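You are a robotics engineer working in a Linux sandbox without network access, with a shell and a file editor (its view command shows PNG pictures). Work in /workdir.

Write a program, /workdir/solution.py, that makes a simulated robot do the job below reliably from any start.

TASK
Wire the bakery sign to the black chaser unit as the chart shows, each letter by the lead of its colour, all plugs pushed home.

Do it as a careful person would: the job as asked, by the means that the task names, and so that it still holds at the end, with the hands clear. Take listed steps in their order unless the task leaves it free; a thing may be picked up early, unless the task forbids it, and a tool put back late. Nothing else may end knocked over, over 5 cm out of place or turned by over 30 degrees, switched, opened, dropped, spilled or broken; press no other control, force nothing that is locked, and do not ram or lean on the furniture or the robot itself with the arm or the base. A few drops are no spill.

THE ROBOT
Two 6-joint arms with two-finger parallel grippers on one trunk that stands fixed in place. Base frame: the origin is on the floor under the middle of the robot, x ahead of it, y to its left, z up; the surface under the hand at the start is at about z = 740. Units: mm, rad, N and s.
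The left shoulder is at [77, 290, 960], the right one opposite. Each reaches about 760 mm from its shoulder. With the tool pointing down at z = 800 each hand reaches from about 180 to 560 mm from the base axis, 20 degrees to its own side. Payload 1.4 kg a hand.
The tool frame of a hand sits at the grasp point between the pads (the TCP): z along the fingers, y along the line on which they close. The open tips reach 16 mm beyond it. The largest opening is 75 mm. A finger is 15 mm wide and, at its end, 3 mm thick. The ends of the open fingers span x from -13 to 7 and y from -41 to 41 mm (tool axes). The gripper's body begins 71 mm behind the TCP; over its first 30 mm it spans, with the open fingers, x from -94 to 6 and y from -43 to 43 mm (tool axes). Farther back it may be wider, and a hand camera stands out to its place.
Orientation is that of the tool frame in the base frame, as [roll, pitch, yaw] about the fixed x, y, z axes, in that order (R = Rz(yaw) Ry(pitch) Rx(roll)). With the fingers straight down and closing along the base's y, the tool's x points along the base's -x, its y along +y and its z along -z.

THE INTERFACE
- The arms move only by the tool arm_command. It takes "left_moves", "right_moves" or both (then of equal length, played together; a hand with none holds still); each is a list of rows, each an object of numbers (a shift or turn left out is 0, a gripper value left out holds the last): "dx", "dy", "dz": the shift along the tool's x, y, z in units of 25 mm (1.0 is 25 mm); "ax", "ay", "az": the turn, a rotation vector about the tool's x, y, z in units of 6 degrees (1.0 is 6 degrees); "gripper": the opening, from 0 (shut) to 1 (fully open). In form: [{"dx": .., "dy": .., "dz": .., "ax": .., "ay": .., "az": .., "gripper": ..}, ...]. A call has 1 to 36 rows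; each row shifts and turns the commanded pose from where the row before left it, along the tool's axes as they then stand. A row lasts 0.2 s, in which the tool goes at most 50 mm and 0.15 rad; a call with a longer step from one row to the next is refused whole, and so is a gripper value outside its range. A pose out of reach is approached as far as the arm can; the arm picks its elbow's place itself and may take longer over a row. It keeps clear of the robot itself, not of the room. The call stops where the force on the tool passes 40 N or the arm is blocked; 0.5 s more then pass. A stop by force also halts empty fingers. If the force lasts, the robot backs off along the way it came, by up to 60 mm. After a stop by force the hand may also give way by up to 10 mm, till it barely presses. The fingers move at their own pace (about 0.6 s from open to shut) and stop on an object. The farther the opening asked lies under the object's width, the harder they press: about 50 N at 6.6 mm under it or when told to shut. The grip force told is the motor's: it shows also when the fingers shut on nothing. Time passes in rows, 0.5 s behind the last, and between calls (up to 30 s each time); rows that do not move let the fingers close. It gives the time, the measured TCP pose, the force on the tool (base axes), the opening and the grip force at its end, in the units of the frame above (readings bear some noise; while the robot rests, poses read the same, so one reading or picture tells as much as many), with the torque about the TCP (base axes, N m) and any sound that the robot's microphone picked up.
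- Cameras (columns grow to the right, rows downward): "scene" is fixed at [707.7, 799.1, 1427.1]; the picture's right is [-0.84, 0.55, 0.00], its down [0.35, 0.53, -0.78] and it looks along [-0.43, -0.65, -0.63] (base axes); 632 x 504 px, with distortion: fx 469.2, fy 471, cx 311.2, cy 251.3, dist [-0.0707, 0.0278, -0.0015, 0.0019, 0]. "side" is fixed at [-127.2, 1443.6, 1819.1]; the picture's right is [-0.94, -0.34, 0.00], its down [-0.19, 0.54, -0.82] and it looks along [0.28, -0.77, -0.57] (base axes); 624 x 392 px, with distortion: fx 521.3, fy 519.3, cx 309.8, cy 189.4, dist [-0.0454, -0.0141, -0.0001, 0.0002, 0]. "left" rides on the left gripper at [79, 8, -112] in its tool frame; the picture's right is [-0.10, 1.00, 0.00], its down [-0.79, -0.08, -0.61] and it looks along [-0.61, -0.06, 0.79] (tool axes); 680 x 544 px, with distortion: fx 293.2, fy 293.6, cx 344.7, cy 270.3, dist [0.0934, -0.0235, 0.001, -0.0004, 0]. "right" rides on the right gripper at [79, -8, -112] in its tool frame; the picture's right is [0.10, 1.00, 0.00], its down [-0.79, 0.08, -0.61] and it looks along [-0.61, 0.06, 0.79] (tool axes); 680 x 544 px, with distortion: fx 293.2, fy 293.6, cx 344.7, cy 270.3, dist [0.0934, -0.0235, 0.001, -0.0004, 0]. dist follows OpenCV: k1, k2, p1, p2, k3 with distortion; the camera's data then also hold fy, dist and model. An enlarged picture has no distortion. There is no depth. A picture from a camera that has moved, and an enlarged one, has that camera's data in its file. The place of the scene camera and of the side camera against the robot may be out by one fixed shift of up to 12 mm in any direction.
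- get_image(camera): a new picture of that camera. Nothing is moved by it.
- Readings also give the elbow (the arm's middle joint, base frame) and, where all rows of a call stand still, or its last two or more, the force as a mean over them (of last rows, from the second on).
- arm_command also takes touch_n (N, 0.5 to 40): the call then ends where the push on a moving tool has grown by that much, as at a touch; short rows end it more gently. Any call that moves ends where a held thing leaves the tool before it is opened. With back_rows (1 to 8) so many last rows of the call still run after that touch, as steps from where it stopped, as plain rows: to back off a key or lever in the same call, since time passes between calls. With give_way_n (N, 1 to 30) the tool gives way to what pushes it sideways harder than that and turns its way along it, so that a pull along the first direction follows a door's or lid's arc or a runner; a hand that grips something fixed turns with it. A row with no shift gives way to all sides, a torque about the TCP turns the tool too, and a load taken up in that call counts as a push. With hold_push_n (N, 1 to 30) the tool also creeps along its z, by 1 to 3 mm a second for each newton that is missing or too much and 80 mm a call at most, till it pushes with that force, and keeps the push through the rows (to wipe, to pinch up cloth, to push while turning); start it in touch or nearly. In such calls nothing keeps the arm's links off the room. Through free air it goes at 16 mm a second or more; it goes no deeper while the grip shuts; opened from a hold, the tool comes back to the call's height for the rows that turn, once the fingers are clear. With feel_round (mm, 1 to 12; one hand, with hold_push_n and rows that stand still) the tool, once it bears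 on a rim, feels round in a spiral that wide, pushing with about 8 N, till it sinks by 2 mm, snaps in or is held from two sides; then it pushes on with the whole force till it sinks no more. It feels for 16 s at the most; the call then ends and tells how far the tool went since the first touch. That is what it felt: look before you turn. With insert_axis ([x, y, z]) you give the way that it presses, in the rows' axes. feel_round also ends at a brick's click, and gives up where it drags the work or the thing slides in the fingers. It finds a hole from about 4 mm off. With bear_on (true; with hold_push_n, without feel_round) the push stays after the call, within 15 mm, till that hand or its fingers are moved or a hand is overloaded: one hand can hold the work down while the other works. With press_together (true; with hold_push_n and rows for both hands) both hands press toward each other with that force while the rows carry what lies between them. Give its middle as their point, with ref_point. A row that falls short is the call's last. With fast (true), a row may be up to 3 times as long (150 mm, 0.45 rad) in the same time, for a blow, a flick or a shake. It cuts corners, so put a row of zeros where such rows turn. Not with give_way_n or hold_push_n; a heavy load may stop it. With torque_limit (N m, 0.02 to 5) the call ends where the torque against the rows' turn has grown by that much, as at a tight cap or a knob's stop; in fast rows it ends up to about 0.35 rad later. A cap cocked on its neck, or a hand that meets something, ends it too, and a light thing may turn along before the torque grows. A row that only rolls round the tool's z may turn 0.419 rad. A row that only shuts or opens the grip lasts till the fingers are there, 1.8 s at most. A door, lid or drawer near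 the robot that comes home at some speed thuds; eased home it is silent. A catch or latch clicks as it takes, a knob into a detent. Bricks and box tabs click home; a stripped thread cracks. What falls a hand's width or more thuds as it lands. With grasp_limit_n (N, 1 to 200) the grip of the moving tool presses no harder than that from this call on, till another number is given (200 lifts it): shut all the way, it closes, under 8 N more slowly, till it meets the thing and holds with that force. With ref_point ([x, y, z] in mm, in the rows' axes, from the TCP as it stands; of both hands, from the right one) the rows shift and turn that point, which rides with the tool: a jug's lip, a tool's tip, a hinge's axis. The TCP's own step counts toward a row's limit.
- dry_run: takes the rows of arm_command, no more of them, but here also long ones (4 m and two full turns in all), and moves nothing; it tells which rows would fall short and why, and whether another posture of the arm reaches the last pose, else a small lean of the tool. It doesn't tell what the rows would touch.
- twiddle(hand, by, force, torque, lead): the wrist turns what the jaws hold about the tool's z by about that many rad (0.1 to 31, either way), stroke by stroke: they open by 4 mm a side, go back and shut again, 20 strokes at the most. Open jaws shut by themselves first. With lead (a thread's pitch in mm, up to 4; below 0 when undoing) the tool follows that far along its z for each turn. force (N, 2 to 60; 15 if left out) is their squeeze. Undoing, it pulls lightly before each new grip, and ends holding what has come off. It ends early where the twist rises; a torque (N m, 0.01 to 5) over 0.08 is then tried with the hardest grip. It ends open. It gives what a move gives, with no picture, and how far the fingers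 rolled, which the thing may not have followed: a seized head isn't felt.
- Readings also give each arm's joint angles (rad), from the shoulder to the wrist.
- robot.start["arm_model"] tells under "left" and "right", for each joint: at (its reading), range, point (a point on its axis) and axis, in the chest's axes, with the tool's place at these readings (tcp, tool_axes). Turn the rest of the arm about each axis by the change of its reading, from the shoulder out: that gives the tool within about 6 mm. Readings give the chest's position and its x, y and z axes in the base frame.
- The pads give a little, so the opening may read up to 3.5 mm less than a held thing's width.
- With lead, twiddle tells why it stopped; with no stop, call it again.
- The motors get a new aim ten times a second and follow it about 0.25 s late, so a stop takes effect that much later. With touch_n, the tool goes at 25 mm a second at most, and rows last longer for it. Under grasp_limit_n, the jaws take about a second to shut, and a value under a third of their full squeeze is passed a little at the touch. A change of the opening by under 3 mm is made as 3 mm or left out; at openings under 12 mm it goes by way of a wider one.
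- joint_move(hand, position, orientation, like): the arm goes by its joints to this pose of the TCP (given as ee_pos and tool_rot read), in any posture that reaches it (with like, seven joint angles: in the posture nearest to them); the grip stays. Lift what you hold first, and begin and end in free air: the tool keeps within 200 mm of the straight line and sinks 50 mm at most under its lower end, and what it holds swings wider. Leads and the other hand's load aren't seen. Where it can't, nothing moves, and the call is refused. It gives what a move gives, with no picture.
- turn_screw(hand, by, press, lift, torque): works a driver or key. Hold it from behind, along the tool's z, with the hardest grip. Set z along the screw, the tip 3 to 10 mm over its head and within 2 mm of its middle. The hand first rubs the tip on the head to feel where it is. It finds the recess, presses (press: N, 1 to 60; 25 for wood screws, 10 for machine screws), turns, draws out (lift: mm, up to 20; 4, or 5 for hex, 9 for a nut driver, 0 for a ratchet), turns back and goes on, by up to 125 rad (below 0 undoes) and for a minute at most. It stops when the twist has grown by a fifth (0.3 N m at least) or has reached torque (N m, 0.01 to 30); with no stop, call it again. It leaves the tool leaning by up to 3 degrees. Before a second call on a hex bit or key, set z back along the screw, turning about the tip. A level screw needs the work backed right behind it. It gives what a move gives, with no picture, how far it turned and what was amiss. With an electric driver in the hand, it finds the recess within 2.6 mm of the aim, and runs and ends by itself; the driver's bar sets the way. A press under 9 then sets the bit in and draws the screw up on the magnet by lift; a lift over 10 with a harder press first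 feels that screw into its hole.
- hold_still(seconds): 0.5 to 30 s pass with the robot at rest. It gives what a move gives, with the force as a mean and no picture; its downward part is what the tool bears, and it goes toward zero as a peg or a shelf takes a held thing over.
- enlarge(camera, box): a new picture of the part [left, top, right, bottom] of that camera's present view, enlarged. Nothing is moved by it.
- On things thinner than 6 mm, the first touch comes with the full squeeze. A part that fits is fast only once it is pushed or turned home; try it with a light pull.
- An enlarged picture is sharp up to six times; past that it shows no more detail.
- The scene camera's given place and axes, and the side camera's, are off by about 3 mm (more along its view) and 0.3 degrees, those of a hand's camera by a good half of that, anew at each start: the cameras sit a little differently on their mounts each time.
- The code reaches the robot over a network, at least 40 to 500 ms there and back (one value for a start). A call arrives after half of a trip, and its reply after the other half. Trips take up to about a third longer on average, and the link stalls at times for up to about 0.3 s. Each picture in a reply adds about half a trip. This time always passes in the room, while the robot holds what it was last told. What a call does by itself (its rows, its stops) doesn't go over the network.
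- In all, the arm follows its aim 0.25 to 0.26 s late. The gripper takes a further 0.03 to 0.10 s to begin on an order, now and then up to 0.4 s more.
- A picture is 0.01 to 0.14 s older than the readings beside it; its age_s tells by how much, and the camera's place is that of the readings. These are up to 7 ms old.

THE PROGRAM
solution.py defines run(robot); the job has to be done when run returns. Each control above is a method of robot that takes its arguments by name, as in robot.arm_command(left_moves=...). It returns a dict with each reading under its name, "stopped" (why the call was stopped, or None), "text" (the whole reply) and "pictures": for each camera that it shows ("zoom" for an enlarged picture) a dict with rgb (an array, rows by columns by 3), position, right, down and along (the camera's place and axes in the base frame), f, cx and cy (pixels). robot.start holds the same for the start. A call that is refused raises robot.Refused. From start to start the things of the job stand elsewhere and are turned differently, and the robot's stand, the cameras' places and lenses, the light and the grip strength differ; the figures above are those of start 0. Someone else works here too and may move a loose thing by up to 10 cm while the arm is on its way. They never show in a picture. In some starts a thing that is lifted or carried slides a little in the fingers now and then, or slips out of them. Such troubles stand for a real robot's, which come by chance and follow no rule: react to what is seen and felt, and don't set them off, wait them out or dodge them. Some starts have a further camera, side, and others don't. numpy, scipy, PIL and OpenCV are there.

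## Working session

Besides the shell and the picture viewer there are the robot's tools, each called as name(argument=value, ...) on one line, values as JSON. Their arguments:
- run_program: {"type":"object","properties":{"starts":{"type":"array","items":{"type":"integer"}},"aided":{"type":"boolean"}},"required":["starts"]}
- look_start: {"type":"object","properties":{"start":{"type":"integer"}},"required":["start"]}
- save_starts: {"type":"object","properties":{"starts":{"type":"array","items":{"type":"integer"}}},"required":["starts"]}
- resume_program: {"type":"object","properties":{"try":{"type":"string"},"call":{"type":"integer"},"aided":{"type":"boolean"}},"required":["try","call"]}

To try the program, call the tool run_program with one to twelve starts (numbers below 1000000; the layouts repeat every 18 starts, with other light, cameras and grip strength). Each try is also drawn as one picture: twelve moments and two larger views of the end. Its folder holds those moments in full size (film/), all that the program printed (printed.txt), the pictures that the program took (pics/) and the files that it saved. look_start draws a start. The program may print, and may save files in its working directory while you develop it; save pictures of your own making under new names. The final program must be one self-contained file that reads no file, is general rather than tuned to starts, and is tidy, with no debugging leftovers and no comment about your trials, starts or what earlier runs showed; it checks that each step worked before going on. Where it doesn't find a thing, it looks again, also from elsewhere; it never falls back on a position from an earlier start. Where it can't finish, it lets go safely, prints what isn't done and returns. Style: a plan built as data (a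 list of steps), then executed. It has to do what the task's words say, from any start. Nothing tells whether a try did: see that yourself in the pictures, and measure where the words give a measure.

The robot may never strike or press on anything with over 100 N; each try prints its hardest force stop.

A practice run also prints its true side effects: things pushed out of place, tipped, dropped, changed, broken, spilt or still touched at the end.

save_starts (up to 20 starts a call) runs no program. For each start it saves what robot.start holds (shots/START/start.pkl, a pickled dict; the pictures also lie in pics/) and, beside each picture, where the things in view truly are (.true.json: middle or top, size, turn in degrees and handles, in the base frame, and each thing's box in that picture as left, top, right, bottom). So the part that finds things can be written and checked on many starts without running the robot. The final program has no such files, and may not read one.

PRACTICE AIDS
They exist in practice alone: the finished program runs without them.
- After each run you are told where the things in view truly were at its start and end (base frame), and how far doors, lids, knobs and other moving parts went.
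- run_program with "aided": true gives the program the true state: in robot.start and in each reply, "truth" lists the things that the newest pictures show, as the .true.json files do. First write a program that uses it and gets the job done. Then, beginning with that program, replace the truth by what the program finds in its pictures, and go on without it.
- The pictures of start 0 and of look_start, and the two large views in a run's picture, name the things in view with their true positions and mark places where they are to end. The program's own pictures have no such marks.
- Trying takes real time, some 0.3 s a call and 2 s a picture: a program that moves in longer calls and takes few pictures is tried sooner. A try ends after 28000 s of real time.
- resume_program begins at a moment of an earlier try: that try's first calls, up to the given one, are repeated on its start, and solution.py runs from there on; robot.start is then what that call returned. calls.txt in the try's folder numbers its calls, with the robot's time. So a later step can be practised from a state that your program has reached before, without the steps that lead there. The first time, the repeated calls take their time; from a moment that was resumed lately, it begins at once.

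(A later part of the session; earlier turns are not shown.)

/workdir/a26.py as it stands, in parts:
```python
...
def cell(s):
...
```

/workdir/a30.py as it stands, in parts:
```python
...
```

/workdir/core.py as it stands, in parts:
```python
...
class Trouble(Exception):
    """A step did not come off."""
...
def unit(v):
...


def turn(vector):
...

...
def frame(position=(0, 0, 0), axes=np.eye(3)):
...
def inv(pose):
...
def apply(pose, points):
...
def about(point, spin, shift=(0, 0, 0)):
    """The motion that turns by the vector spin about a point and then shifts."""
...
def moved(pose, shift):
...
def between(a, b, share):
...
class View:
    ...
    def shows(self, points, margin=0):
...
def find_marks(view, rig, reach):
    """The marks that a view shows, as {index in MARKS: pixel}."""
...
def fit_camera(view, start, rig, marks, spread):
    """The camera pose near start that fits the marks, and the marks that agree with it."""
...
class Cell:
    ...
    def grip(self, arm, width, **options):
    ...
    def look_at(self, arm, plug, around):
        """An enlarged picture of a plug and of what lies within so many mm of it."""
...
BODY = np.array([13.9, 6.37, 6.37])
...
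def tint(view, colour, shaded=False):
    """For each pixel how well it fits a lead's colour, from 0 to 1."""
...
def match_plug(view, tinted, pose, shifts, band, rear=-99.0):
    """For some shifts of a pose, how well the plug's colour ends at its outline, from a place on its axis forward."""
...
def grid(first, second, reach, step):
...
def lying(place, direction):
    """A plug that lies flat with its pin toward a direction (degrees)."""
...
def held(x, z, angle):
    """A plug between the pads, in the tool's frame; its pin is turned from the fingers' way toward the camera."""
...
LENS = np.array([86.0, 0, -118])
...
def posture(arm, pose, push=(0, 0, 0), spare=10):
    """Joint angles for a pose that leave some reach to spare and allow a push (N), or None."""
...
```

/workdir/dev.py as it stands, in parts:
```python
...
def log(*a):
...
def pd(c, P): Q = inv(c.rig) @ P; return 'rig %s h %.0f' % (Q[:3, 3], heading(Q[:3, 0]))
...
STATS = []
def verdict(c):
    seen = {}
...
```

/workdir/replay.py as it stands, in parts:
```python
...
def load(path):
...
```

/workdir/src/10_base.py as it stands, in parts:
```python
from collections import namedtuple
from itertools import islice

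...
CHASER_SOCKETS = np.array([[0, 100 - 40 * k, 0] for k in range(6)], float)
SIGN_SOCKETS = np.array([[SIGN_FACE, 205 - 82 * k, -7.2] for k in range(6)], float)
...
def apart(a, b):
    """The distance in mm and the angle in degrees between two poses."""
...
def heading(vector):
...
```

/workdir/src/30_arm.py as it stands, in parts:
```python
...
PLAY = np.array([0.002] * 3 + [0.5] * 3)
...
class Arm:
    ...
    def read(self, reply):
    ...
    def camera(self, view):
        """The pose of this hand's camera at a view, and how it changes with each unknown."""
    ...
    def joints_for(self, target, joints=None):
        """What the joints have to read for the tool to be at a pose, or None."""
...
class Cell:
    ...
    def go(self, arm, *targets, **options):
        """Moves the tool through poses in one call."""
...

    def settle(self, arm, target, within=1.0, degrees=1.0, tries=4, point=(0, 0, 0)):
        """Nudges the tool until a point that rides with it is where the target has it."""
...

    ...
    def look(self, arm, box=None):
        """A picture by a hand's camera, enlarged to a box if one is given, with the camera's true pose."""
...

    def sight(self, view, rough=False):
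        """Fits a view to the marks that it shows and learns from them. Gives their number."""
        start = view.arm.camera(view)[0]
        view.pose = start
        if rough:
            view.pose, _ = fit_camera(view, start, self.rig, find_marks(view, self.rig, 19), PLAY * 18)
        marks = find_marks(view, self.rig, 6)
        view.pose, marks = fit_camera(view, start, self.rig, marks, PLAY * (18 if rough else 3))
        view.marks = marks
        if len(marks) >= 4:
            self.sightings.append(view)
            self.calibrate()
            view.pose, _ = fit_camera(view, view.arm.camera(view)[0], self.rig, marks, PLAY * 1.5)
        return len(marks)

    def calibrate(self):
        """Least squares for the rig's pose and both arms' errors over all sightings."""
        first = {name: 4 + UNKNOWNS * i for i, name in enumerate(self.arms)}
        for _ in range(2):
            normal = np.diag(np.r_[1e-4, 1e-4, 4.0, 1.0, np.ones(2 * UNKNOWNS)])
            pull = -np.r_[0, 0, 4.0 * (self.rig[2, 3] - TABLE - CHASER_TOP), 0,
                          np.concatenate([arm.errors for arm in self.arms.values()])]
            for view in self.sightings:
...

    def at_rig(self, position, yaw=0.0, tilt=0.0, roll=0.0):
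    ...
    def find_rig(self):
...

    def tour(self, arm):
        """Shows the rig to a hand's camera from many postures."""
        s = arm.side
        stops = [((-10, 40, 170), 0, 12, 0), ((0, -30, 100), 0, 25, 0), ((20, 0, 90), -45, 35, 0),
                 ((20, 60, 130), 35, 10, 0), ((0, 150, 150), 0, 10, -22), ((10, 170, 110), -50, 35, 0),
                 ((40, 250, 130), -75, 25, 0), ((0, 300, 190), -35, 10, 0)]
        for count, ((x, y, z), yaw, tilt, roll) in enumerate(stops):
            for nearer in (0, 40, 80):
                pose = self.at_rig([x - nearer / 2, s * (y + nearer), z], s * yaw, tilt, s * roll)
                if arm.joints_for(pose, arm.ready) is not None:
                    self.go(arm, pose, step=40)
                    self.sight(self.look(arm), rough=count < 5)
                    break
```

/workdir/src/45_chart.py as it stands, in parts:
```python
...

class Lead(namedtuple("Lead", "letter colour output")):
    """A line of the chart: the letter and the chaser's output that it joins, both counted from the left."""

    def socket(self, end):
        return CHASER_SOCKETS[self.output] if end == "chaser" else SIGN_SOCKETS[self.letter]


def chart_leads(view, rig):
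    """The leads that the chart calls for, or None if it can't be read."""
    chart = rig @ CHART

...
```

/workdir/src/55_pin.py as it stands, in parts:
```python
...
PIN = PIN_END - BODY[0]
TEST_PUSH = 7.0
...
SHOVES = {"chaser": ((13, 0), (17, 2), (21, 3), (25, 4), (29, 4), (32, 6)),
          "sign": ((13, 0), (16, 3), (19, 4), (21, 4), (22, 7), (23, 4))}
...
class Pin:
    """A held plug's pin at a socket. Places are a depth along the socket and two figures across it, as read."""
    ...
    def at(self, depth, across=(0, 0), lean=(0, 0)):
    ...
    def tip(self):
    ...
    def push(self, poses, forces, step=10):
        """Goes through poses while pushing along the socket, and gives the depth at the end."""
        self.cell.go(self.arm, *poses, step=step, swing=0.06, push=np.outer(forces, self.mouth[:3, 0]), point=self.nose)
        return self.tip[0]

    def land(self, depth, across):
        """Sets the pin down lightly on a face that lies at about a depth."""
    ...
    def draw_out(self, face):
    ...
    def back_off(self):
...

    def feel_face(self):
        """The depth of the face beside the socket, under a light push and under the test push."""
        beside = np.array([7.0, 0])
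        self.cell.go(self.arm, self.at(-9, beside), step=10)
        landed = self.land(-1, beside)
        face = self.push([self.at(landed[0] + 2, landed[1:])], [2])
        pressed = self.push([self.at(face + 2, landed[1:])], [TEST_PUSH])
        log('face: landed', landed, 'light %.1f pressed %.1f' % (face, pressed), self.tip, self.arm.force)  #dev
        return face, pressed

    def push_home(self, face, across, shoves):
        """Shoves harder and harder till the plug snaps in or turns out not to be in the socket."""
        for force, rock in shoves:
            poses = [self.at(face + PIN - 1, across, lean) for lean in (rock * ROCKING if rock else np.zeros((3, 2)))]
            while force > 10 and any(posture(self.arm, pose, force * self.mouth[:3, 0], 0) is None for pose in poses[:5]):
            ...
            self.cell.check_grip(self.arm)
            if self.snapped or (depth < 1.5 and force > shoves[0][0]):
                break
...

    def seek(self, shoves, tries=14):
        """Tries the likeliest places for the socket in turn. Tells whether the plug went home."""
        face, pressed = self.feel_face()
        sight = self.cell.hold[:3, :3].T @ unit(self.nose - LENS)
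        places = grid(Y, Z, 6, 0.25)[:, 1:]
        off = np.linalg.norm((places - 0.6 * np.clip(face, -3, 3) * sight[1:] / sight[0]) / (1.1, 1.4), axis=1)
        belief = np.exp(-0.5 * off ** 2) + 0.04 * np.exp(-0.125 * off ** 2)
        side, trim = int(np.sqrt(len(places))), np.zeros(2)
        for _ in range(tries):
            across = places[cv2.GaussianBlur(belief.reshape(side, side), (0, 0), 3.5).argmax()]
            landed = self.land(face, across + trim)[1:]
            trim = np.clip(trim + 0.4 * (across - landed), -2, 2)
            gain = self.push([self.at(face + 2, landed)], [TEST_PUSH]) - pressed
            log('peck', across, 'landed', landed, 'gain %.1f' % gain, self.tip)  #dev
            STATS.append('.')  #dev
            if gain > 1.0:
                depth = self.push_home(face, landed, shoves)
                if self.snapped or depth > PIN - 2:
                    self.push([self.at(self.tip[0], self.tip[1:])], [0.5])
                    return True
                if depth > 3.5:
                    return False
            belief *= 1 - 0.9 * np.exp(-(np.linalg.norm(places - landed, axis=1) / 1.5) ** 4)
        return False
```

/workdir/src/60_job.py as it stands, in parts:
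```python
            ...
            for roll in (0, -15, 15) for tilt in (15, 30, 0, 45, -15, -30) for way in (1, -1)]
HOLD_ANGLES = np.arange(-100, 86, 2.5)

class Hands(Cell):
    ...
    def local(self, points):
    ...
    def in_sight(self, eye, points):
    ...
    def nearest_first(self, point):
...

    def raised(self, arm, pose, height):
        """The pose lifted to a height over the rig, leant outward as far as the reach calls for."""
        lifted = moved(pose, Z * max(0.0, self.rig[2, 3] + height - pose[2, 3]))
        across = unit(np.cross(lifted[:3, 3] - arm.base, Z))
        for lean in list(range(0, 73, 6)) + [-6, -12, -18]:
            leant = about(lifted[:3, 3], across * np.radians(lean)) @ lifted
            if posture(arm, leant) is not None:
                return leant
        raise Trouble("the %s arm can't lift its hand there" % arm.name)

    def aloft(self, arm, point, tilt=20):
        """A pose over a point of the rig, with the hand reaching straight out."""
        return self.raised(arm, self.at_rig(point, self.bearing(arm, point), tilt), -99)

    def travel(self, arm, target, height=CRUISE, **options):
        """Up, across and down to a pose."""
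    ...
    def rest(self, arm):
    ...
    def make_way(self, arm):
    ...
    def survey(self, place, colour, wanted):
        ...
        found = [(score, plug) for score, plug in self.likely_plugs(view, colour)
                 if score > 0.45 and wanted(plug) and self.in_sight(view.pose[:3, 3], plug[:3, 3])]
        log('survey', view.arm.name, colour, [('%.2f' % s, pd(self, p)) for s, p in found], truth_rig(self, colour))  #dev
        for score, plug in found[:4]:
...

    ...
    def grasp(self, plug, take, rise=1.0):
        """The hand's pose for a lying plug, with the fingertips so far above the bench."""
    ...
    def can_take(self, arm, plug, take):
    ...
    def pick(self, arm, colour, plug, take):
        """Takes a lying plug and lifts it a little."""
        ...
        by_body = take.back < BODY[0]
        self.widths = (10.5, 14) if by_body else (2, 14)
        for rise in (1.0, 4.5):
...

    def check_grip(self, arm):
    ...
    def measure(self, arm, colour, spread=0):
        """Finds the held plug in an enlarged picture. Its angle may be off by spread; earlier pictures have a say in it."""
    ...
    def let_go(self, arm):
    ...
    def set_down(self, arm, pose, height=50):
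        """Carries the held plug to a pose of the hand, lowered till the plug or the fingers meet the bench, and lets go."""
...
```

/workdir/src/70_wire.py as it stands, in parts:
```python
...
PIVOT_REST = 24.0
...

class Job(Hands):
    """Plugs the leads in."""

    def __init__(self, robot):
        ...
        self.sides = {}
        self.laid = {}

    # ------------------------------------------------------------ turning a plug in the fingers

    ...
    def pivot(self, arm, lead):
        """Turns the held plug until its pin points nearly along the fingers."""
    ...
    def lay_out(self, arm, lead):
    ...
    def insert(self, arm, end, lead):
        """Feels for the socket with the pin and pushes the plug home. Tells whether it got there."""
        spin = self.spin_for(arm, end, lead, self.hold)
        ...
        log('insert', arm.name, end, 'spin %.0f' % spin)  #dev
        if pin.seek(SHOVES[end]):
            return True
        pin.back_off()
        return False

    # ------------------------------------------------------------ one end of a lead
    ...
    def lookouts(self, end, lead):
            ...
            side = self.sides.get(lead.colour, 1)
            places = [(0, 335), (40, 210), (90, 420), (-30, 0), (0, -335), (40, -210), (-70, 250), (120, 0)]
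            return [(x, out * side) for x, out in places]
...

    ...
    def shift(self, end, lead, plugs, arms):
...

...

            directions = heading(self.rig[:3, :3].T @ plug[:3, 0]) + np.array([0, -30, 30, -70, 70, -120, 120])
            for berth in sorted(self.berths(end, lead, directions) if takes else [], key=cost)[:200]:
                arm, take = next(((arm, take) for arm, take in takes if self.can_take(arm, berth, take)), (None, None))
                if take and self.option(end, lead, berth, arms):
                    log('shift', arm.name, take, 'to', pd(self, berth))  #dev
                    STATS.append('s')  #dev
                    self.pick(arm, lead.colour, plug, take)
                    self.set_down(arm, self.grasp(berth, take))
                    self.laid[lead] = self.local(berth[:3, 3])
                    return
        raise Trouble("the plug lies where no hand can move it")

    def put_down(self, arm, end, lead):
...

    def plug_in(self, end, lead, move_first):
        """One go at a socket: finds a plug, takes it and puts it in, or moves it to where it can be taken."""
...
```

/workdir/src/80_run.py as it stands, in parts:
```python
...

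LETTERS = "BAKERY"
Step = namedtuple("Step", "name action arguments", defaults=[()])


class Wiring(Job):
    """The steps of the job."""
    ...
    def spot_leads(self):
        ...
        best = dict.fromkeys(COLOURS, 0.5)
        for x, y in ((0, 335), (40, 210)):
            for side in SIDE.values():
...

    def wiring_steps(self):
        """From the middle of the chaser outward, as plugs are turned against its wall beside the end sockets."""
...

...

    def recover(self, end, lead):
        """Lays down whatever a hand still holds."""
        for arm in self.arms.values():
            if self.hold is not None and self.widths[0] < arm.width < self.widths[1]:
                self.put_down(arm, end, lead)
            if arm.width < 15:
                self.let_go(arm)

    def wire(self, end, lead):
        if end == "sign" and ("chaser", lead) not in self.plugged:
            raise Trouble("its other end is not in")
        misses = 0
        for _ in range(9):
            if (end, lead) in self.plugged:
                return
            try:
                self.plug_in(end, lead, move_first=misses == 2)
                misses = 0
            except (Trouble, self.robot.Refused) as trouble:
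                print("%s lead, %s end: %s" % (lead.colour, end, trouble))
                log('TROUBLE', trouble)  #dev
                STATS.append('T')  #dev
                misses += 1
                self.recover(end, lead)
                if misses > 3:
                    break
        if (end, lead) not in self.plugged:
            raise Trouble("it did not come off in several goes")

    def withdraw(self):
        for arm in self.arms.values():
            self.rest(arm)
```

View /workdir/v/m.png

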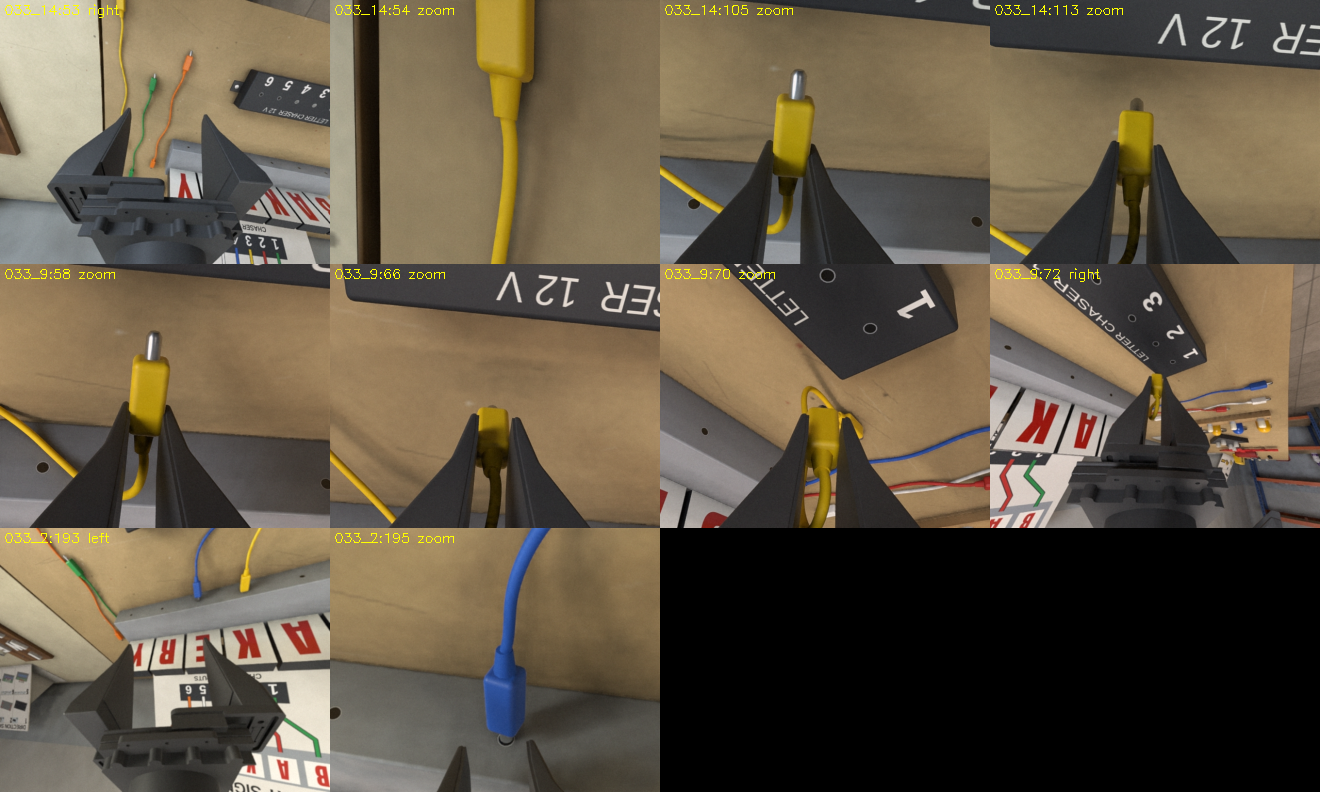

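```bash
cd /workdir; python3 - <<'EOF'
import pickle, numpy as np
np.set_printoptions(precision=2,suppress=True,linewidth=200)
for run,calls,arm in (('033_start2',(184,185,186),'right'),('033_start2',(525,526),'left'),('033_start3',(306,307),'left'),('033_start6',(379,380),'left')):
    d=pickle.load(open('runs/%s/rec.pkl'%run,'rb'))
    if calls[0]==184: print(np.array(d['start']['arm_model'][arm]['range']).T)
    for i in calls:
        r=d['calls'][i-1][2]; print(run,i,arm,np.array(r[arm+'_joint angles']),r[arm+'_ee_pos'])
EOF
grep -h -i -E "slip|left the|thud|heard" runs/03[23]_*/log.txt | sed -E 's/^ *[0-9]+ +//' | sort | uniq -c
```

```text
[[-2.58 -1.54  0.    0.03 -1.54  0.03 -2.06]
 [ 3.02  2.06  0.    3.05  1.54  3.11  2.06]]
033_start2 184 right [0.61 1.19 0.   0.79 0.74 1.66 0.61] [527.7, 43.3, 781.6]
033_start2 185 right [0.61 1.22 0.   0.73 0.79 1.65 0.6 ] [527.9, 43.7, 781.5]
033_start2 186 right [0.61 1.21 0.   0.74 0.78 1.65 0.61] [528.8, 44.1, 781.6]
033_start2 525 left [0.65 1.26 0.   0.69 0.63 1.51 0.71] [531.2, -104.9, 787.3]
033_start2 526 left [0.65 1.29 0.   0.62 0.68 1.49 0.7 ] [531.1, -105.7, 787.6]
033_start3 306 left [0.22 0.87 0.   1.47 0.97 1.93 2.06] [470.7, 229.5, 757.6]
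033_start3 307 left [0.22 0.87 0.   1.48 0.97 1.93 2.05] [470.8, 229.7, 757.6]
033_start6 379 left [0.23 0.42 0.   2.16 0.13 1.64 0.24] [421.4, 215.0, 788.7]
033_start6 380 left [0.23 0.42 0.   2.16 0.15 1.63 0.23] [416.2, 215.0, 787.6]
      2 TROUBLE the plug has left the fingers
     84 [heard: snap]
      1 [heard: thud, thud, thud]
```

```bash
cd /workdir; cat > sub.py <<'EOF'
def sub(path, old, new, count=1):
    s=open(path).read(); assert old in s, (path, old); open(path,'w').write(s.replace(old,new,count))
def block(path, start, end, new):
    s=open(path).read(); a=s.index(start); b=s.index(end,a+1) if end else len(s); open(path,'w').write(s[:a]+new+s[b:])
EOF
python3 - <<'EOF'
from sub import *
block('src/30_arm.py','    def sight(','    def calibrate(','''    def sight(self, view, rough=False):
        """Fits a view to the marks that it shows and learns from them. Gives their number."""
        start = view.arm.camera(view)[0]
        view.pose = start
        if all(other.arm is not view.arm for other in self.sightings):
            # An arm may be off by more than the digits are apart, so its first view has to show all six.
            rig = find_rig(view, self.rig)
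            if rig is None:
                return 0
            view.pose = self.rig @ inv(rig) @ start
        if rough:
            view.pose, _ = fit_camera(view, start, self.rig, find_marks(view, self.rig, 19), PLAY * 18)
        marks = find_marks(view, self.rig, 6)
        view.pose, marks = fit_camera(view, start, self.rig, marks, PLAY * (18 if rough else 3))
        view.marks = marks
        if len(marks) >= (8 if rough else 4):
            self.sightings.append(view)
            self.calibrate()
            view.pose, _ = fit_camera(view, view.arm.camera(view)[0], self.rig, marks, PLAY * 1.5)
        return len(marks)

''')
block('src/30_arm.py','    def tour(',None,'''    def tour(self, arm):
        """Shows the rig to a hand's camera from many postures."""
        s, seen = arm.side, 0
        stops = [((-10, 40, 170), 0, 12, 0), ((0, -30, 100), 0, 25, 0), ((20, 0, 90), -45, 35, 0),
                 ((20, 60, 130), 35, 10, 0), ((0, 150, 150), 0, 10, -22), ((10, 170, 110), -50, 35, 0),
                 ((40, 250, 130), -75, 25, 0), ((0, 300, 190), -35, 10, 0)]
        for (x, y, z), yaw, tilt, roll in stops + [((-30, 0, 210), 0, 12, 0)] + stops:
            for nearer in (0, 40, 80):
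                pose = self.at_rig([x - nearer / 2, s * (y + nearer), z], s * yaw, tilt, s * roll)
                if arm.joints_for(pose, arm.ready) is not None:
                    self.go(arm, pose, step=40)
                    seen += self.sight(self.look(arm), rough=seen < 5) >= 8
                    break
            if y == stops[-1][0][1] and seen >= 4:
                return
        raise Trouble("the %s hand's camera does not make out the rig" % arm.name)
''')
block('src/30_arm.py','        s, seen = arm.side, 0',None,'''        s, seen = arm.side, 0
        stops = [((-10, 40, 170), 0, 12, 0), ((0, -30, 100), 0, 25, 0), ((20, 0, 90), -45, 35, 0),
                 ((20, 60, 130), 35, 10, 0), ((0, 150, 150), 0, 10, -22), ((10, 170, 110), -50, 35, 0),
                 ((40, 250, 130), -75, 25, 0), ((0, 300, 190), -35, 10, 0)]
        for extra in ([], [((-30, 0, 210), 0, 12, 0)]):
            for (x, y, z), yaw, tilt, roll in extra + stops:
                poses = (self.at_rig([x - nearer / 2, s * (y + nearer), z], s * yaw, tilt, s * roll) for nearer in (0, 40, 80))
                for pose in islice((pose for pose in poses if arm.joints_for(pose, arm.ready) is not None), 1):
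                    self.go(arm, pose, step=40)
                    seen += self.sight(self.look(arm), rough=seen < 5) >= 8
            if seen >= 4:
                return
        raise Trouble("the %s hand's camera does not make out the rig" % arm.name)
''')
block('src/60_job.py','    def raised(','    def aloft(','''    def raised(self, arm, pose, height):
        """The pose lifted to a height over the rig; leant outward, and then eased toward home, as far as the reach calls for."""
        lifted = moved(pose, Z * max(0.0, self.rig[2, 3] + height - pose[2, 3]))
        for share in np.linspace(0, 1, 11):
            eased = frame(between(lifted, arm.home, share ** 3)[:3, 3], between(lifted, arm.home, share)[:3, :3])
            across = unit(np.cross(eased[:3, 3] - arm.base, Z))
            for lean in list(range(0, 73, 6)) + [-6, -12, -18]:
                leant = about(eased[:3, 3], across * np.radians(lean)) @ eased
                if posture(arm, leant) is not None:
                    return leant
        return arm.home

''')
sub('src/60_job.py','''                 if score > 0.45 and wanted(plug) and self.in_sight(view.pose[:3, 3], plug[:3, 3])]''',
'''                 if score > 0.45 and wanted(plug) and self.in_sight(view.pose[:3, 3], plug[:3, 3])
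                 and view.shows(apply(plug, np.outer([-26, 26], X))).all()]''')
sub('src/70_wire.py','places = [(0, 335), (40, 210), (90, 420), (-30, 0), (0, -335), (40, -210), (-70, 250), (120, 0)]',
 'places = [(-45, 335), (20, 210), (-45, 430), (110, 380), (-45, 0), (-45, -335), (40, -210), (120, 0)]')
sub('src/80_run.py','((0, 335), (40, 210))','((-45, 335), (20, 210))')
# pin
sub('src/55_pin.py','''        self.cell.go(self.arm, *poses, step=step, swing=0.06, push=np.outer(forces, self.mouth[:3, 0]), point=self.nose)
''','''        poses = [self.cell.within_reach(self.arm, pose) for pose in poses]
        self.cell.go(self.arm, *poses, step=step, swing=0.06, push=np.outer(forces, self.mouth[:3, 0]), point=self.nose)
''')
sub('src/30_arm.py','''    def settle(self''','''    def within_reach(self, arm, pose):
        """The pose, or as much of the way to it as the arm can go."""
        poses = (between(arm.pose, pose, share) for share in (1, 0.8, 0.6, 0.4, 0.2))
        return next((nearer for nearer in poses if arm.joints_for(nearer) is not None), arm.pose)

    def settle(self''')
block('src/55_pin.py','    def feel_face(','    def push_home(','''    def feel_face(self):
        """The depth of the face beside the socket, under a light push and under the test push."""
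        for beside in np.array([(7.5, 0), (-7.5, 0)]):
            self.cell.go(self.arm, self.at(-9, beside), step=10)
            landed = self.land(-1, beside)
            face = self.push([self.at(landed[0] + 2, landed[1:])], [2])
            pressed = self.push([self.at(face + 2, landed[1:])], [TEST_PUSH])
            log('face: landed', landed, 'light %.1f pressed %.1f' % (face, pressed), self.tip, self.arm.force)  #dev
            if 0 < pressed - face < 3.5 and face - landed[0] < 2.2:
                return face, pressed
            self.draw_out(landed[0])
        return landed[0] + 0.7, landed[0] + 2.3

''')
block('src/55_pin.py','    def seek(',None,'''    def seek(self, shoves, tries=14):
        """Tries the likeliest places for the socket in turn. Tells whether the plug seems to have gone home."""
        face, pressed = self.feel_face()
        if abs(face) > 7:
            return False
        sight = self.cell.hold[:3, :3].T @ unit(self.nose - LENS)
        places = grid(Y, Z, 6, 0.25)[:, 1:]
        off = np.linalg.norm((places - 0.6 * np.clip(face, -3, 3) * sight[1:] / sight[0]) / (1.1, 1.4), axis=1)
        belief = np.exp(-0.5 * off ** 2) + 0.04 * np.exp(-0.125 * off ** 2)
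        side, trim = int(np.sqrt(len(places))), np.zeros(2)
        for _ in range(tries):
            across = places[cv2.GaussianBlur(belief.reshape(side, side), (0, 0), 3.5).argmax()]
            landed = self.land(face, across + trim)[1:]
            trim = np.clip(trim + 0.4 * (across - landed), -2, 2)
            gain = self.push([self.at(face + 2, landed)], [TEST_PUSH]) - pressed
            log('peck', across, 'landed', landed, 'gain %.1f' % gain, self.tip)  #dev
            STATS.append('.')  #dev
            if gain > 1.0 or self.snapped:
                depth = self.push_home(face, landed, shoves)
                if self.snapped or PIN - 2 < depth < PIN + 3:
                    self.push([self.at(self.tip[0], self.tip[1:])], [0.5])
                    return True
                if depth > 3.5:
                    return False
            if gain < -1.5:
                face, pressed = min(face, pressed + gain - 0.8), pressed + gain + 0.5
            belief *= 1 - 0.9 * np.exp(-(np.linalg.norm(places - landed, axis=1) / 1.5) ** 4)
        return False

''')
sub('src/55_pin.py','''            if self.snapped or (depth < 1.5 and force > shoves[0][0]):''','''            if self.snapped or depth > PIN + 3 or (depth < 1.5 and force > shoves[0][0]):''')
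sub('src/70_wire.py','''        if pin.seek(SHOVES[end]):
            return True
        pin.back_off()
        return False
''','''        home = False
        try:
            home = pin.seek(SHOVES[end])
        finally:
            if not home and self.hold is not None:
                pin.back_off()
        return home
''')
EOF
grep -h "face:" runs/032_*/log.txt runs/033_start{2,3,6,12}/log.txt | sed -E 's/.*landed \[ *(\S+) .*light (\S+) pressed (\S+).*/\1 \2 \3/' | awk '{printf "%.1f/%.1f/%.1f ", $2, $2-$1, $3-$2}'; python3 cp.py 4 330 033_12:485-512
```

```text
1.5/0.5/0.7 0.7/0.5/1.9 0.9/0.3/0.6 4.6/2.4/1.6 -1.6/0.4/0.4 -0.9/0.4/2.1 2.0/0.5/0.4 2.8/0.8/1.9 0.6/2.6/1.2 1.8/0.9/1.4 0.7/0.8/0.6 4.3/1.8/2.6 0.9/0.4/1.2 2.7/0.5/0.6 3.0/1.2/2.0 -0.7/0.1/0.9 -0.3/0.1/0.7 1.3/0.8/1.7 2.1/1.8/0.7 3.4/1.0/1.6 0.9/-0.2/1.3 1.2/0.2/0.7 1.9/1.3/2.5 2.2/0.3/1.4 -1.9/0.8/1.7 0.8/1.2/1.4 1.9/1.0/1.8 -1.1/0.3/1.0 -1.0/0.9/1.2 1.8/0.4/1.2 1.0/1.0/1.6 -0.2/0.3/0.6 -1.9/0.9/1.3 0.8/0.4/0.7 -1.6/0.9/1.2 0.1/0.2/1.1 0.7/0.7/1.7 1.9/-0.1/0.8 4.2/1.2/2.5 2.1/0.2/1.1 0.6/0.7/1.7 2.0/0.5/0.7 3.2/0.7/1.7 2.1/2.2/1.1 7.3/4.1/1.5 2.1/0.7/0.4 4.0/1.3/2.8 3.7/0.7/1.7 1.5/0.4/1.1 2.2/1.5/1.6 2.5/0.4/0.5 3.0/0.9/2.0 0.4/0.2/0.6 0.5/0.9/1.8 -0.5/0.2/0.3 -0.1/0.2/1.3 2.2/0.9/1.6 2.0/0.5/0.9 2.7/1.0/1.9 1.9/1.0/0.7 -1.3/0.7/1.8 0.9/-0.1/1.1 1.0/0.8/6.2 3.7/0.4/-5.5 1.8/1.0/0.9 2.5/0.7/1.6 -0.0/0.5/0.4 7.0/5.1/2.3 1.9/0.4/1.5 0.8/0.8/1.8 1.4/-0.5/1.6 2.7/3.3/1.9 1.7/0.3/1.5 2.2/0.8/1.7 1.9/0.5/1.0 4.0/2.3/1.6 0.1/0.5/1.6 3.6/0.8/1.4 0.5/0.4/0.7 2.6/1.2/1.7 
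```

View /workdir/v/m.png

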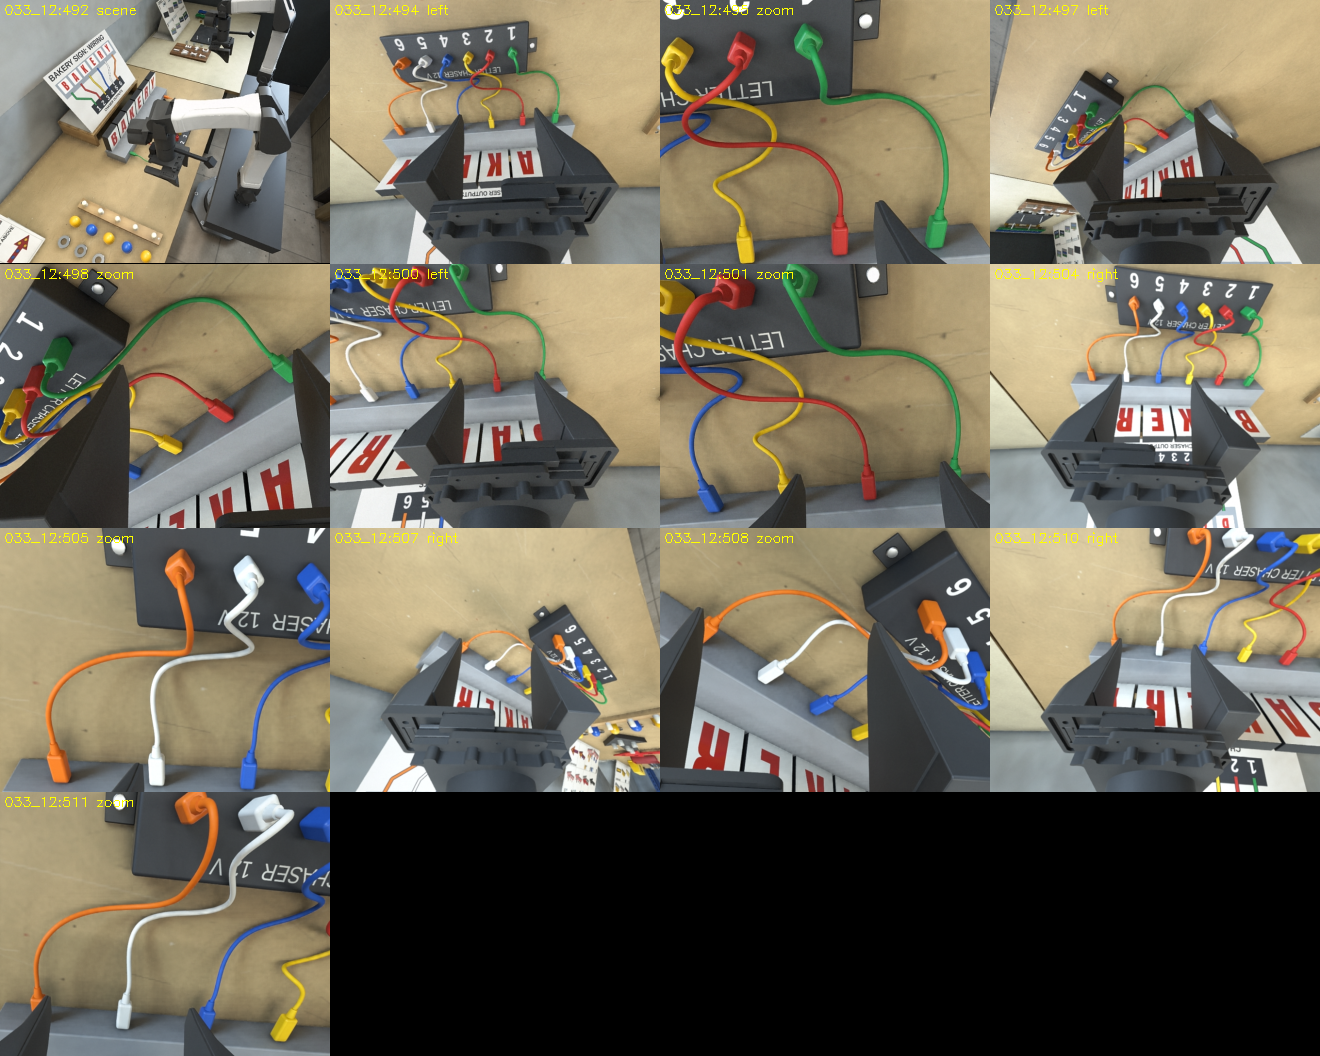

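```bash
cd /workdir; rm -rf src_v3; cp -r src src_v3; python3 - <<'EOF'
from sub import *
block('src/55_pin.py','    def feel_face(','    def push_home(','''    def feel_face(self):
        """The depth of the face beside the socket, under a light push and under the test push."""
        beside = np.array([7.5, 0])
        self.cell.go(self.arm, self.at(-9, beside), step=10)
        face, *across = self.land(-1, beside)
        for _ in range(3):
            last, face = face, self.push([self.at(face + 2, across)], [2])
            if face - last < 1.8:
                break
        pressed = self.push([self.at(face + 2, across)], [TEST_PUSH])
        log('face: last %.1f light %.1f pressed %.1f' % (last, face, pressed), np.array(across), self.tip, self.arm.force)  #dev
        return face, pressed if 0 < pressed - face < 3.5 else face + 1.7

''')
sub('src/55_pin.py','if abs(face) > 7:','if abs(face) > 9:')
# shift with margins
block('src/70_wire.py','            directions = heading(self.rig','        raise Trouble("the plug lies where','''            directions = heading(self.rig[:3, :3].T @ plug[:3, 0]) + np.array([0, -30, 30, -70, 70, -120, 120])
            berths = sorted(self.berths(end, lead, directions) if takes else [], key=cost)[:200]
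            for twists, berth in product(((0, -18, 18), (0,)), berths):
                arm, take = next(((arm, take) for arm, take in takes if self.can_take(arm, berth, take)), (None, None))
                if take and all(self.option(end, lead, berth @ lying((0, 0, 0), twist), arms) for twist in twists):
                    log('shift', arm.name, take, 'to', pd(self, berth), twists)  #dev
                    STATS.append('s')  #dev
                    self.pick(arm, lead.colour, plug, take)
                    self.set_down(arm, self.grasp(berth, take))
                    self.laid[lead] = self.local(berth[:3, 3])
                    return
''')
sub('src/10_base.py','import islice','import islice, product')
sub('src/70_wire.py','''        """Feels for the socket with the pin and pushes the plug home. Tells whether it got there."""''','''        """Feels for the socket with the pin and pushes the plug in. Tells whether it got there."""''')
sub('src/70_wire.py','''        home = False
        try:
            home = pin.seek(SHOVES[end])
        finally:
            if not home and self.hold is not None:
                pin.back_off()
        return home
''','''        self.begun.add((end, lead))
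        inside = False
        try:
            inside = pin.seek(SHOVES[end])
        finally:
            if not inside and self.hold is not None:
                pin.back_off()
        if pin.snapped and inside:
            self.plugged.add((end, lead))
        return inside

    # ------------------------------------------------------------ a plug at its socket

    def overlook(self, end, lead, aside):
        """Brings a camera to where it sees a socket from the side, and gives that camera's fitted view."""
        y = np.sign(lead.socket(end)[1])
        place, tilt = ([-60, 40 * y + aside, 125], 24) if end == "chaser" else ([55, 110 * y + aside, 170], 10)
        pose = self.at_rig(place, 0, tilt)
        arms = self.nearest_first(apply(self.rig, lead.socket(end)))
        arm = next((arm for arm in arms if posture(arm, pose) is not None), arms[0])
        pose = self.raised(arm, pose, 0)
        if apart(arm.pose, pose)[0] > 15:
            self.make_way(arm)
            self.travel(arm, pose, 160, step=40, grip=75)
        view = self.look(arm)
        self.sight(view)
        return view

    def standing(self, end, lead):
        """How far (mm) the plug at a socket stands out of it, or None if no plug of the lead is there."""
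        steps = np.array(list(product(np.arange(-12, 3.1, 0.5), (-1.5, 0, 1.5), (-1.5, 0, 1.5))))
        plugs = [self.mouth(end, lead, spin) @ frame(X * -BODY[0]) for spin in range(0, 90, 15)]
        fits = []
        for aside in (0, -60, 60):
            view = self.overlook(end, lead, aside)
            zoom = self.look_at(view.arm, plugs[0], 14)
            zoom.pose = view.pose @ inv(view.told) @ zoom.told
            tinted = tint(zoom, lead.colour, shaded=end == "chaser")
            scores = np.array([match_plug(zoom, tinted, plug, steps @ plug[:3, :3].T, 1.0, -BODY[0] - 1) for plug in plugs])
            scores = scores.max(0) - 0.01 * (steps[:, 1:] ** 2).sum(1)
            fits.append((scores.max(), -steps[scores.argmax(), 0]))
            log('standing', end, lead.colour, aside, 'marks', len(getattr(view, 'marks', ())), '%.2f out %.1f' % fits[-1], steps[scores.argmax(), 1:])  #dev
            if fits[-1][0] > 0.5 and fits[-1][1] < FLUSH:
                return fits[-1][1]
        score, out = max(fits)
        return out if score > 0.3 else None

    def retake(self, end, lead, out):
        """Takes a plug that stands loose in its socket and draws it out. Gives the arm that holds it."""
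        hold = USUAL_HOLDS[end]
        for arm in self.nearest_first(apply(self.rig, lead.socket(end))):
            spin = self.spin_for(arm, end, lead, hold)
            if spin is not None:
                break
        else:
            raise Trouble("no hand has room at the loose plug")

        def pose(back):
            droop = 0.6 * out if end == "sign" else 0.0
            return moved(self.mouth(end, lead, spin) @ frame(X * -(BODY[0] + out)) @ inv(hold) @ frame(Z * -back), Z * -droop)

        self.make_way(arm)
        self.travel(arm, self.within_reach(arm, pose(35)), 160, step=30, grip=28)
        self.sight(self.look(arm))
        self.go(arm, pose(12), pose(0), step=7)
        self.settle(arm, pose(0), within=1.2, degrees=2, tries=2)
        self.grip(arm, 0, grasp_limit_n=200)
        self.hold, self.widths, self.votes[:] = hold, BODY_WIDTHS, 0
        self.check_grip(arm)
        Pin(self, arm, self.mouth(end, lead, spin)).back_off()
        self.stand_off(arm, end)
        return arm

    def stand_off(self, arm, end):
        """Moves a held plug from its socket to where it shows against the bench."""
        pose = moved(arm.pose, self.rig[:3, :3] @ ([60, 0, 10] if end == "chaser" else [-20, 0, 0]))
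        self.go(arm, self.within_reach(arm, pose), step=12)
''')
block('src/70_wire.py','    def plug_in(',None,'''    def fetch(self, end, lead, move_first):
        """Finds a loose plug and takes it, ready for a socket. Gives the arm, or None if the plug had to be moved first."""
        arms = self.arms_for(end, lead)
        plugs, option = [], None
        for plug in self.find(end, lead):
            plugs.append(plug)
            option = self.option(end, lead, plug, arms)
            if option:
                break
        if not plugs:
            raise Trouble("no loose plug of this colour is to be seen")
        if option is None or move_first:
            self.shift(end, lead, plugs[-1:] if option else sorted(plugs, key=lambda plug: plug[0, 3]), arms)
            return None
        arm, take = option
        log('take', arm.name, take)  #dev
        self.pick(arm, lead.colour, plugs[-1], take)
        if end == "chaser":
            self.pivot(arm, lead)
            if ("sign", lead) not in self.plugged:
                self.lay_out(arm, lead)
        return arm

    def plug_in(self, end, lead, move_first):
        """One go at a socket. A plug counts as home once it has snapped in or is seen to sit flush."""
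        out = self.standing(end, lead) if (end, lead) in self.begun else None
        if out is not None and out < FLUSH:
            self.plugged.add((end, lead))
            return
        self.begun.discard((end, lead))
        arm = self.fetch(end, lead, move_first) if out is None else self.retake(end, lead, out)
        if arm is None:
            return
        for attempt in range(3):
            self.measure(arm, lead.colour, 20 if end == "chaser" or attempt or out else 0)
            if self.insert(arm, end, lead):
                self.let_go(arm)
                return
            self.stand_off(arm, end)
        self.begun.discard((end, lead))
        raise Trouble("the plug does not go in")

''')
sub('src/70_wire.py','''        self.begun.discard((end, lead))
        arm = self.fetch(end, lead, move_first) if out is None else self.retake(end, lead, out)
''','''        if out is None:
            self.begun.discard((end, lead))
        arm = self.fetch(end, lead, move_first) if out is None else self.retake(end, lead, out)
''')
sub('src/70_wire.py','''        self.laid = {}
''','''        self.laid = {}
        self.begun = set()
''')
sub('src/70_wire.py','''

class Job(Hands):''','''USUAL_HOLDS = {"chaser": held(-4, 20, PIVOT_REST), "sign": held(-7, 15, -68)}
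FLUSH = 2.6


class Job(Hands):''')
sub('src/60_job.py','(10.5, 14) if by_body','BODY_WIDTHS if by_body')
sub('src/60_job.py','HOLD_ANGLES = np','BODY_WIDTHS = (10.5, 14)\nHOLD_ANGLES = np')
block('src/80_run.py','    def wiring_steps(',None,'''    def recover(self, end, lead):
        """Lays down whatever a hand still holds."""
        for arm in self.arms.values():
            try:
                if self.hold is not None and self.widths[0] < arm.width < self.widths[1]:
                    self.put_down(arm, end, lead)
            finally:
                if arm.width < 16:
                    self.let_go(arm)

    def wire(self, end, lead):
        """Has goes at a socket until its plug is home."""
        if end == "sign" and ("chaser", lead) not in self.plugged:
            raise Trouble("its other end is not in")
        misses = 0
        for _ in range(9):
            if (end, lead) in self.plugged or misses > 3:
                break
            try:
                self.plug_in(end, lead, move_first=misses == 2)
                misses = 0
            except (Trouble, self.robot.Refused) as trouble:
                print("%s: %s" % (lead.task(end), trouble))
                log('TROUBLE', trouble)  #dev
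                STATS.append('T')  #dev
                misses += 1
                self.recover(end, lead)
        if (end, lead) not in self.plugged:
            raise Trouble("it did not come off in several goes")

    def inspect(self):
        """Looks at every plug that went in, and strikes off those that are no longer home."""
        for end, lead in sorted(self.plugged):
            out = self.standing(end, lead)
            if out is None or out >= FLUSH:
                print("%s: the plug is no longer home" % lead.task(end))
                self.plugged.remove((end, lead))

    def withdraw(self):
        for arm in self.arms.values():
            self.rest(arm)

    def open_ends(self):
        """The sockets that lack their plug, from the middle of the chaser outward: plugs are turned beside its ends."""
        def rank(lead):
            arm = self.arms["left" if self.sides.get(lead.colour, 1) > 0 else "right"]
            socket = lead.socket("chaser")
            return abs(socket[1]), -np.linalg.norm(apply(self.rig, socket) - arm.base)

        return [(end, lead) for lead in sorted(self.leads, key=rank) for end in ENDS if (end, lead) not in self.plugged]


def survey_plan(job):
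    return [Step("find the chaser and the sign", job.learn_rig),
            Step("read the chart", job.read_chart),
            Step("find the leads", job.spot_leads)]


def wiring_plan(job):
    return [Step(lead.task(end), job.wire, (end, lead)) for end, lead in job.open_ends()] \\
        + [Step("check the plugs", job.inspect)]


def execute(job, step):
    """Carries out one step of a plan and tells whether it worked."""
    log('=====', step.name, 't=%.0f' % REC.time)  #dev
    STATS.append(' %s%s:' % (step.arguments[1].colour[0], step.arguments[0][0].upper()) if step.arguments else '')  #dev
    try:
        step.action(*step.arguments)
    except (Trouble, job.robot.Refused) as trouble:
        print("Could not %s: %s" % (step.name, trouble))
        log('FAILED', trouble)  #dev
        return False
    return True


def run(robot):
    job = Wiring(robot)
    globals()['JOB'] = job  #dev
    if not all(execute(job, step) for step in survey_plan(job)):
        print("Not done: no lead is plugged in.")
        return
    for _ in range(3):
        for step in wiring_plan(job):
            execute(job, step)
        if not job.open_ends():
            break
    execute(job, Step("take the hands away", job.withdraw))
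    undone = [lead.task(end) for end, lead in job.open_ends()]
    print("Not done: " + "; ".join(undone) if undone else "All twelve plugs are home.")
''')
sub('src/80_run.py','LETTERS = "BAKERY"\n','')
sub('src/45_chart.py','''        return CHASER_SOCKETS[self.output] if end == "chaser" else SIGN_SOCKETS[self.letter]
''','''        return CHASER_SOCKETS[self.output] if end == "chaser" else SIGN_SOCKETS[self.letter]

    def task(self, end):
        socket = "output %d" % (self.output + 1) if end == "chaser" else "letter " + LETTERS[self.letter]
        return "plug the %s lead into %s" % (self.colour, socket)
''')
sub('src/45_chart.py','''

class Lead(''','''LETTERS = "BAKERY"
ENDS = ("chaser", "sign")


class Lead(''')
block('dev.py','def verdict(c):',None,'''final_run = run
def whole(robot):
    try: final_run(robot)
    finally: print(''.join(STATS)); log(''.join(STATS))
''')
EOF
./build.sh ew.py && python3 a30.py 24 033_start14 033_start9 | grep -E " r |033"
```

```text
033_start14
23 r 17 0123456789abcefgh jump 7.7 3.4 left 0.0 0.0 [340.4 139.  775.7] -0.9 [-0.3 -0.3 -0.3 -1.4 -1.  -2.8]
033_start9
23 r 16 0123456789abcefh jump 15.2 3.2 left 0.1 0.0 [326.3   1.3 775.8] 1.3 [ 1.9 -0.4 -0.4 -1.7 -1.   1.3]
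```

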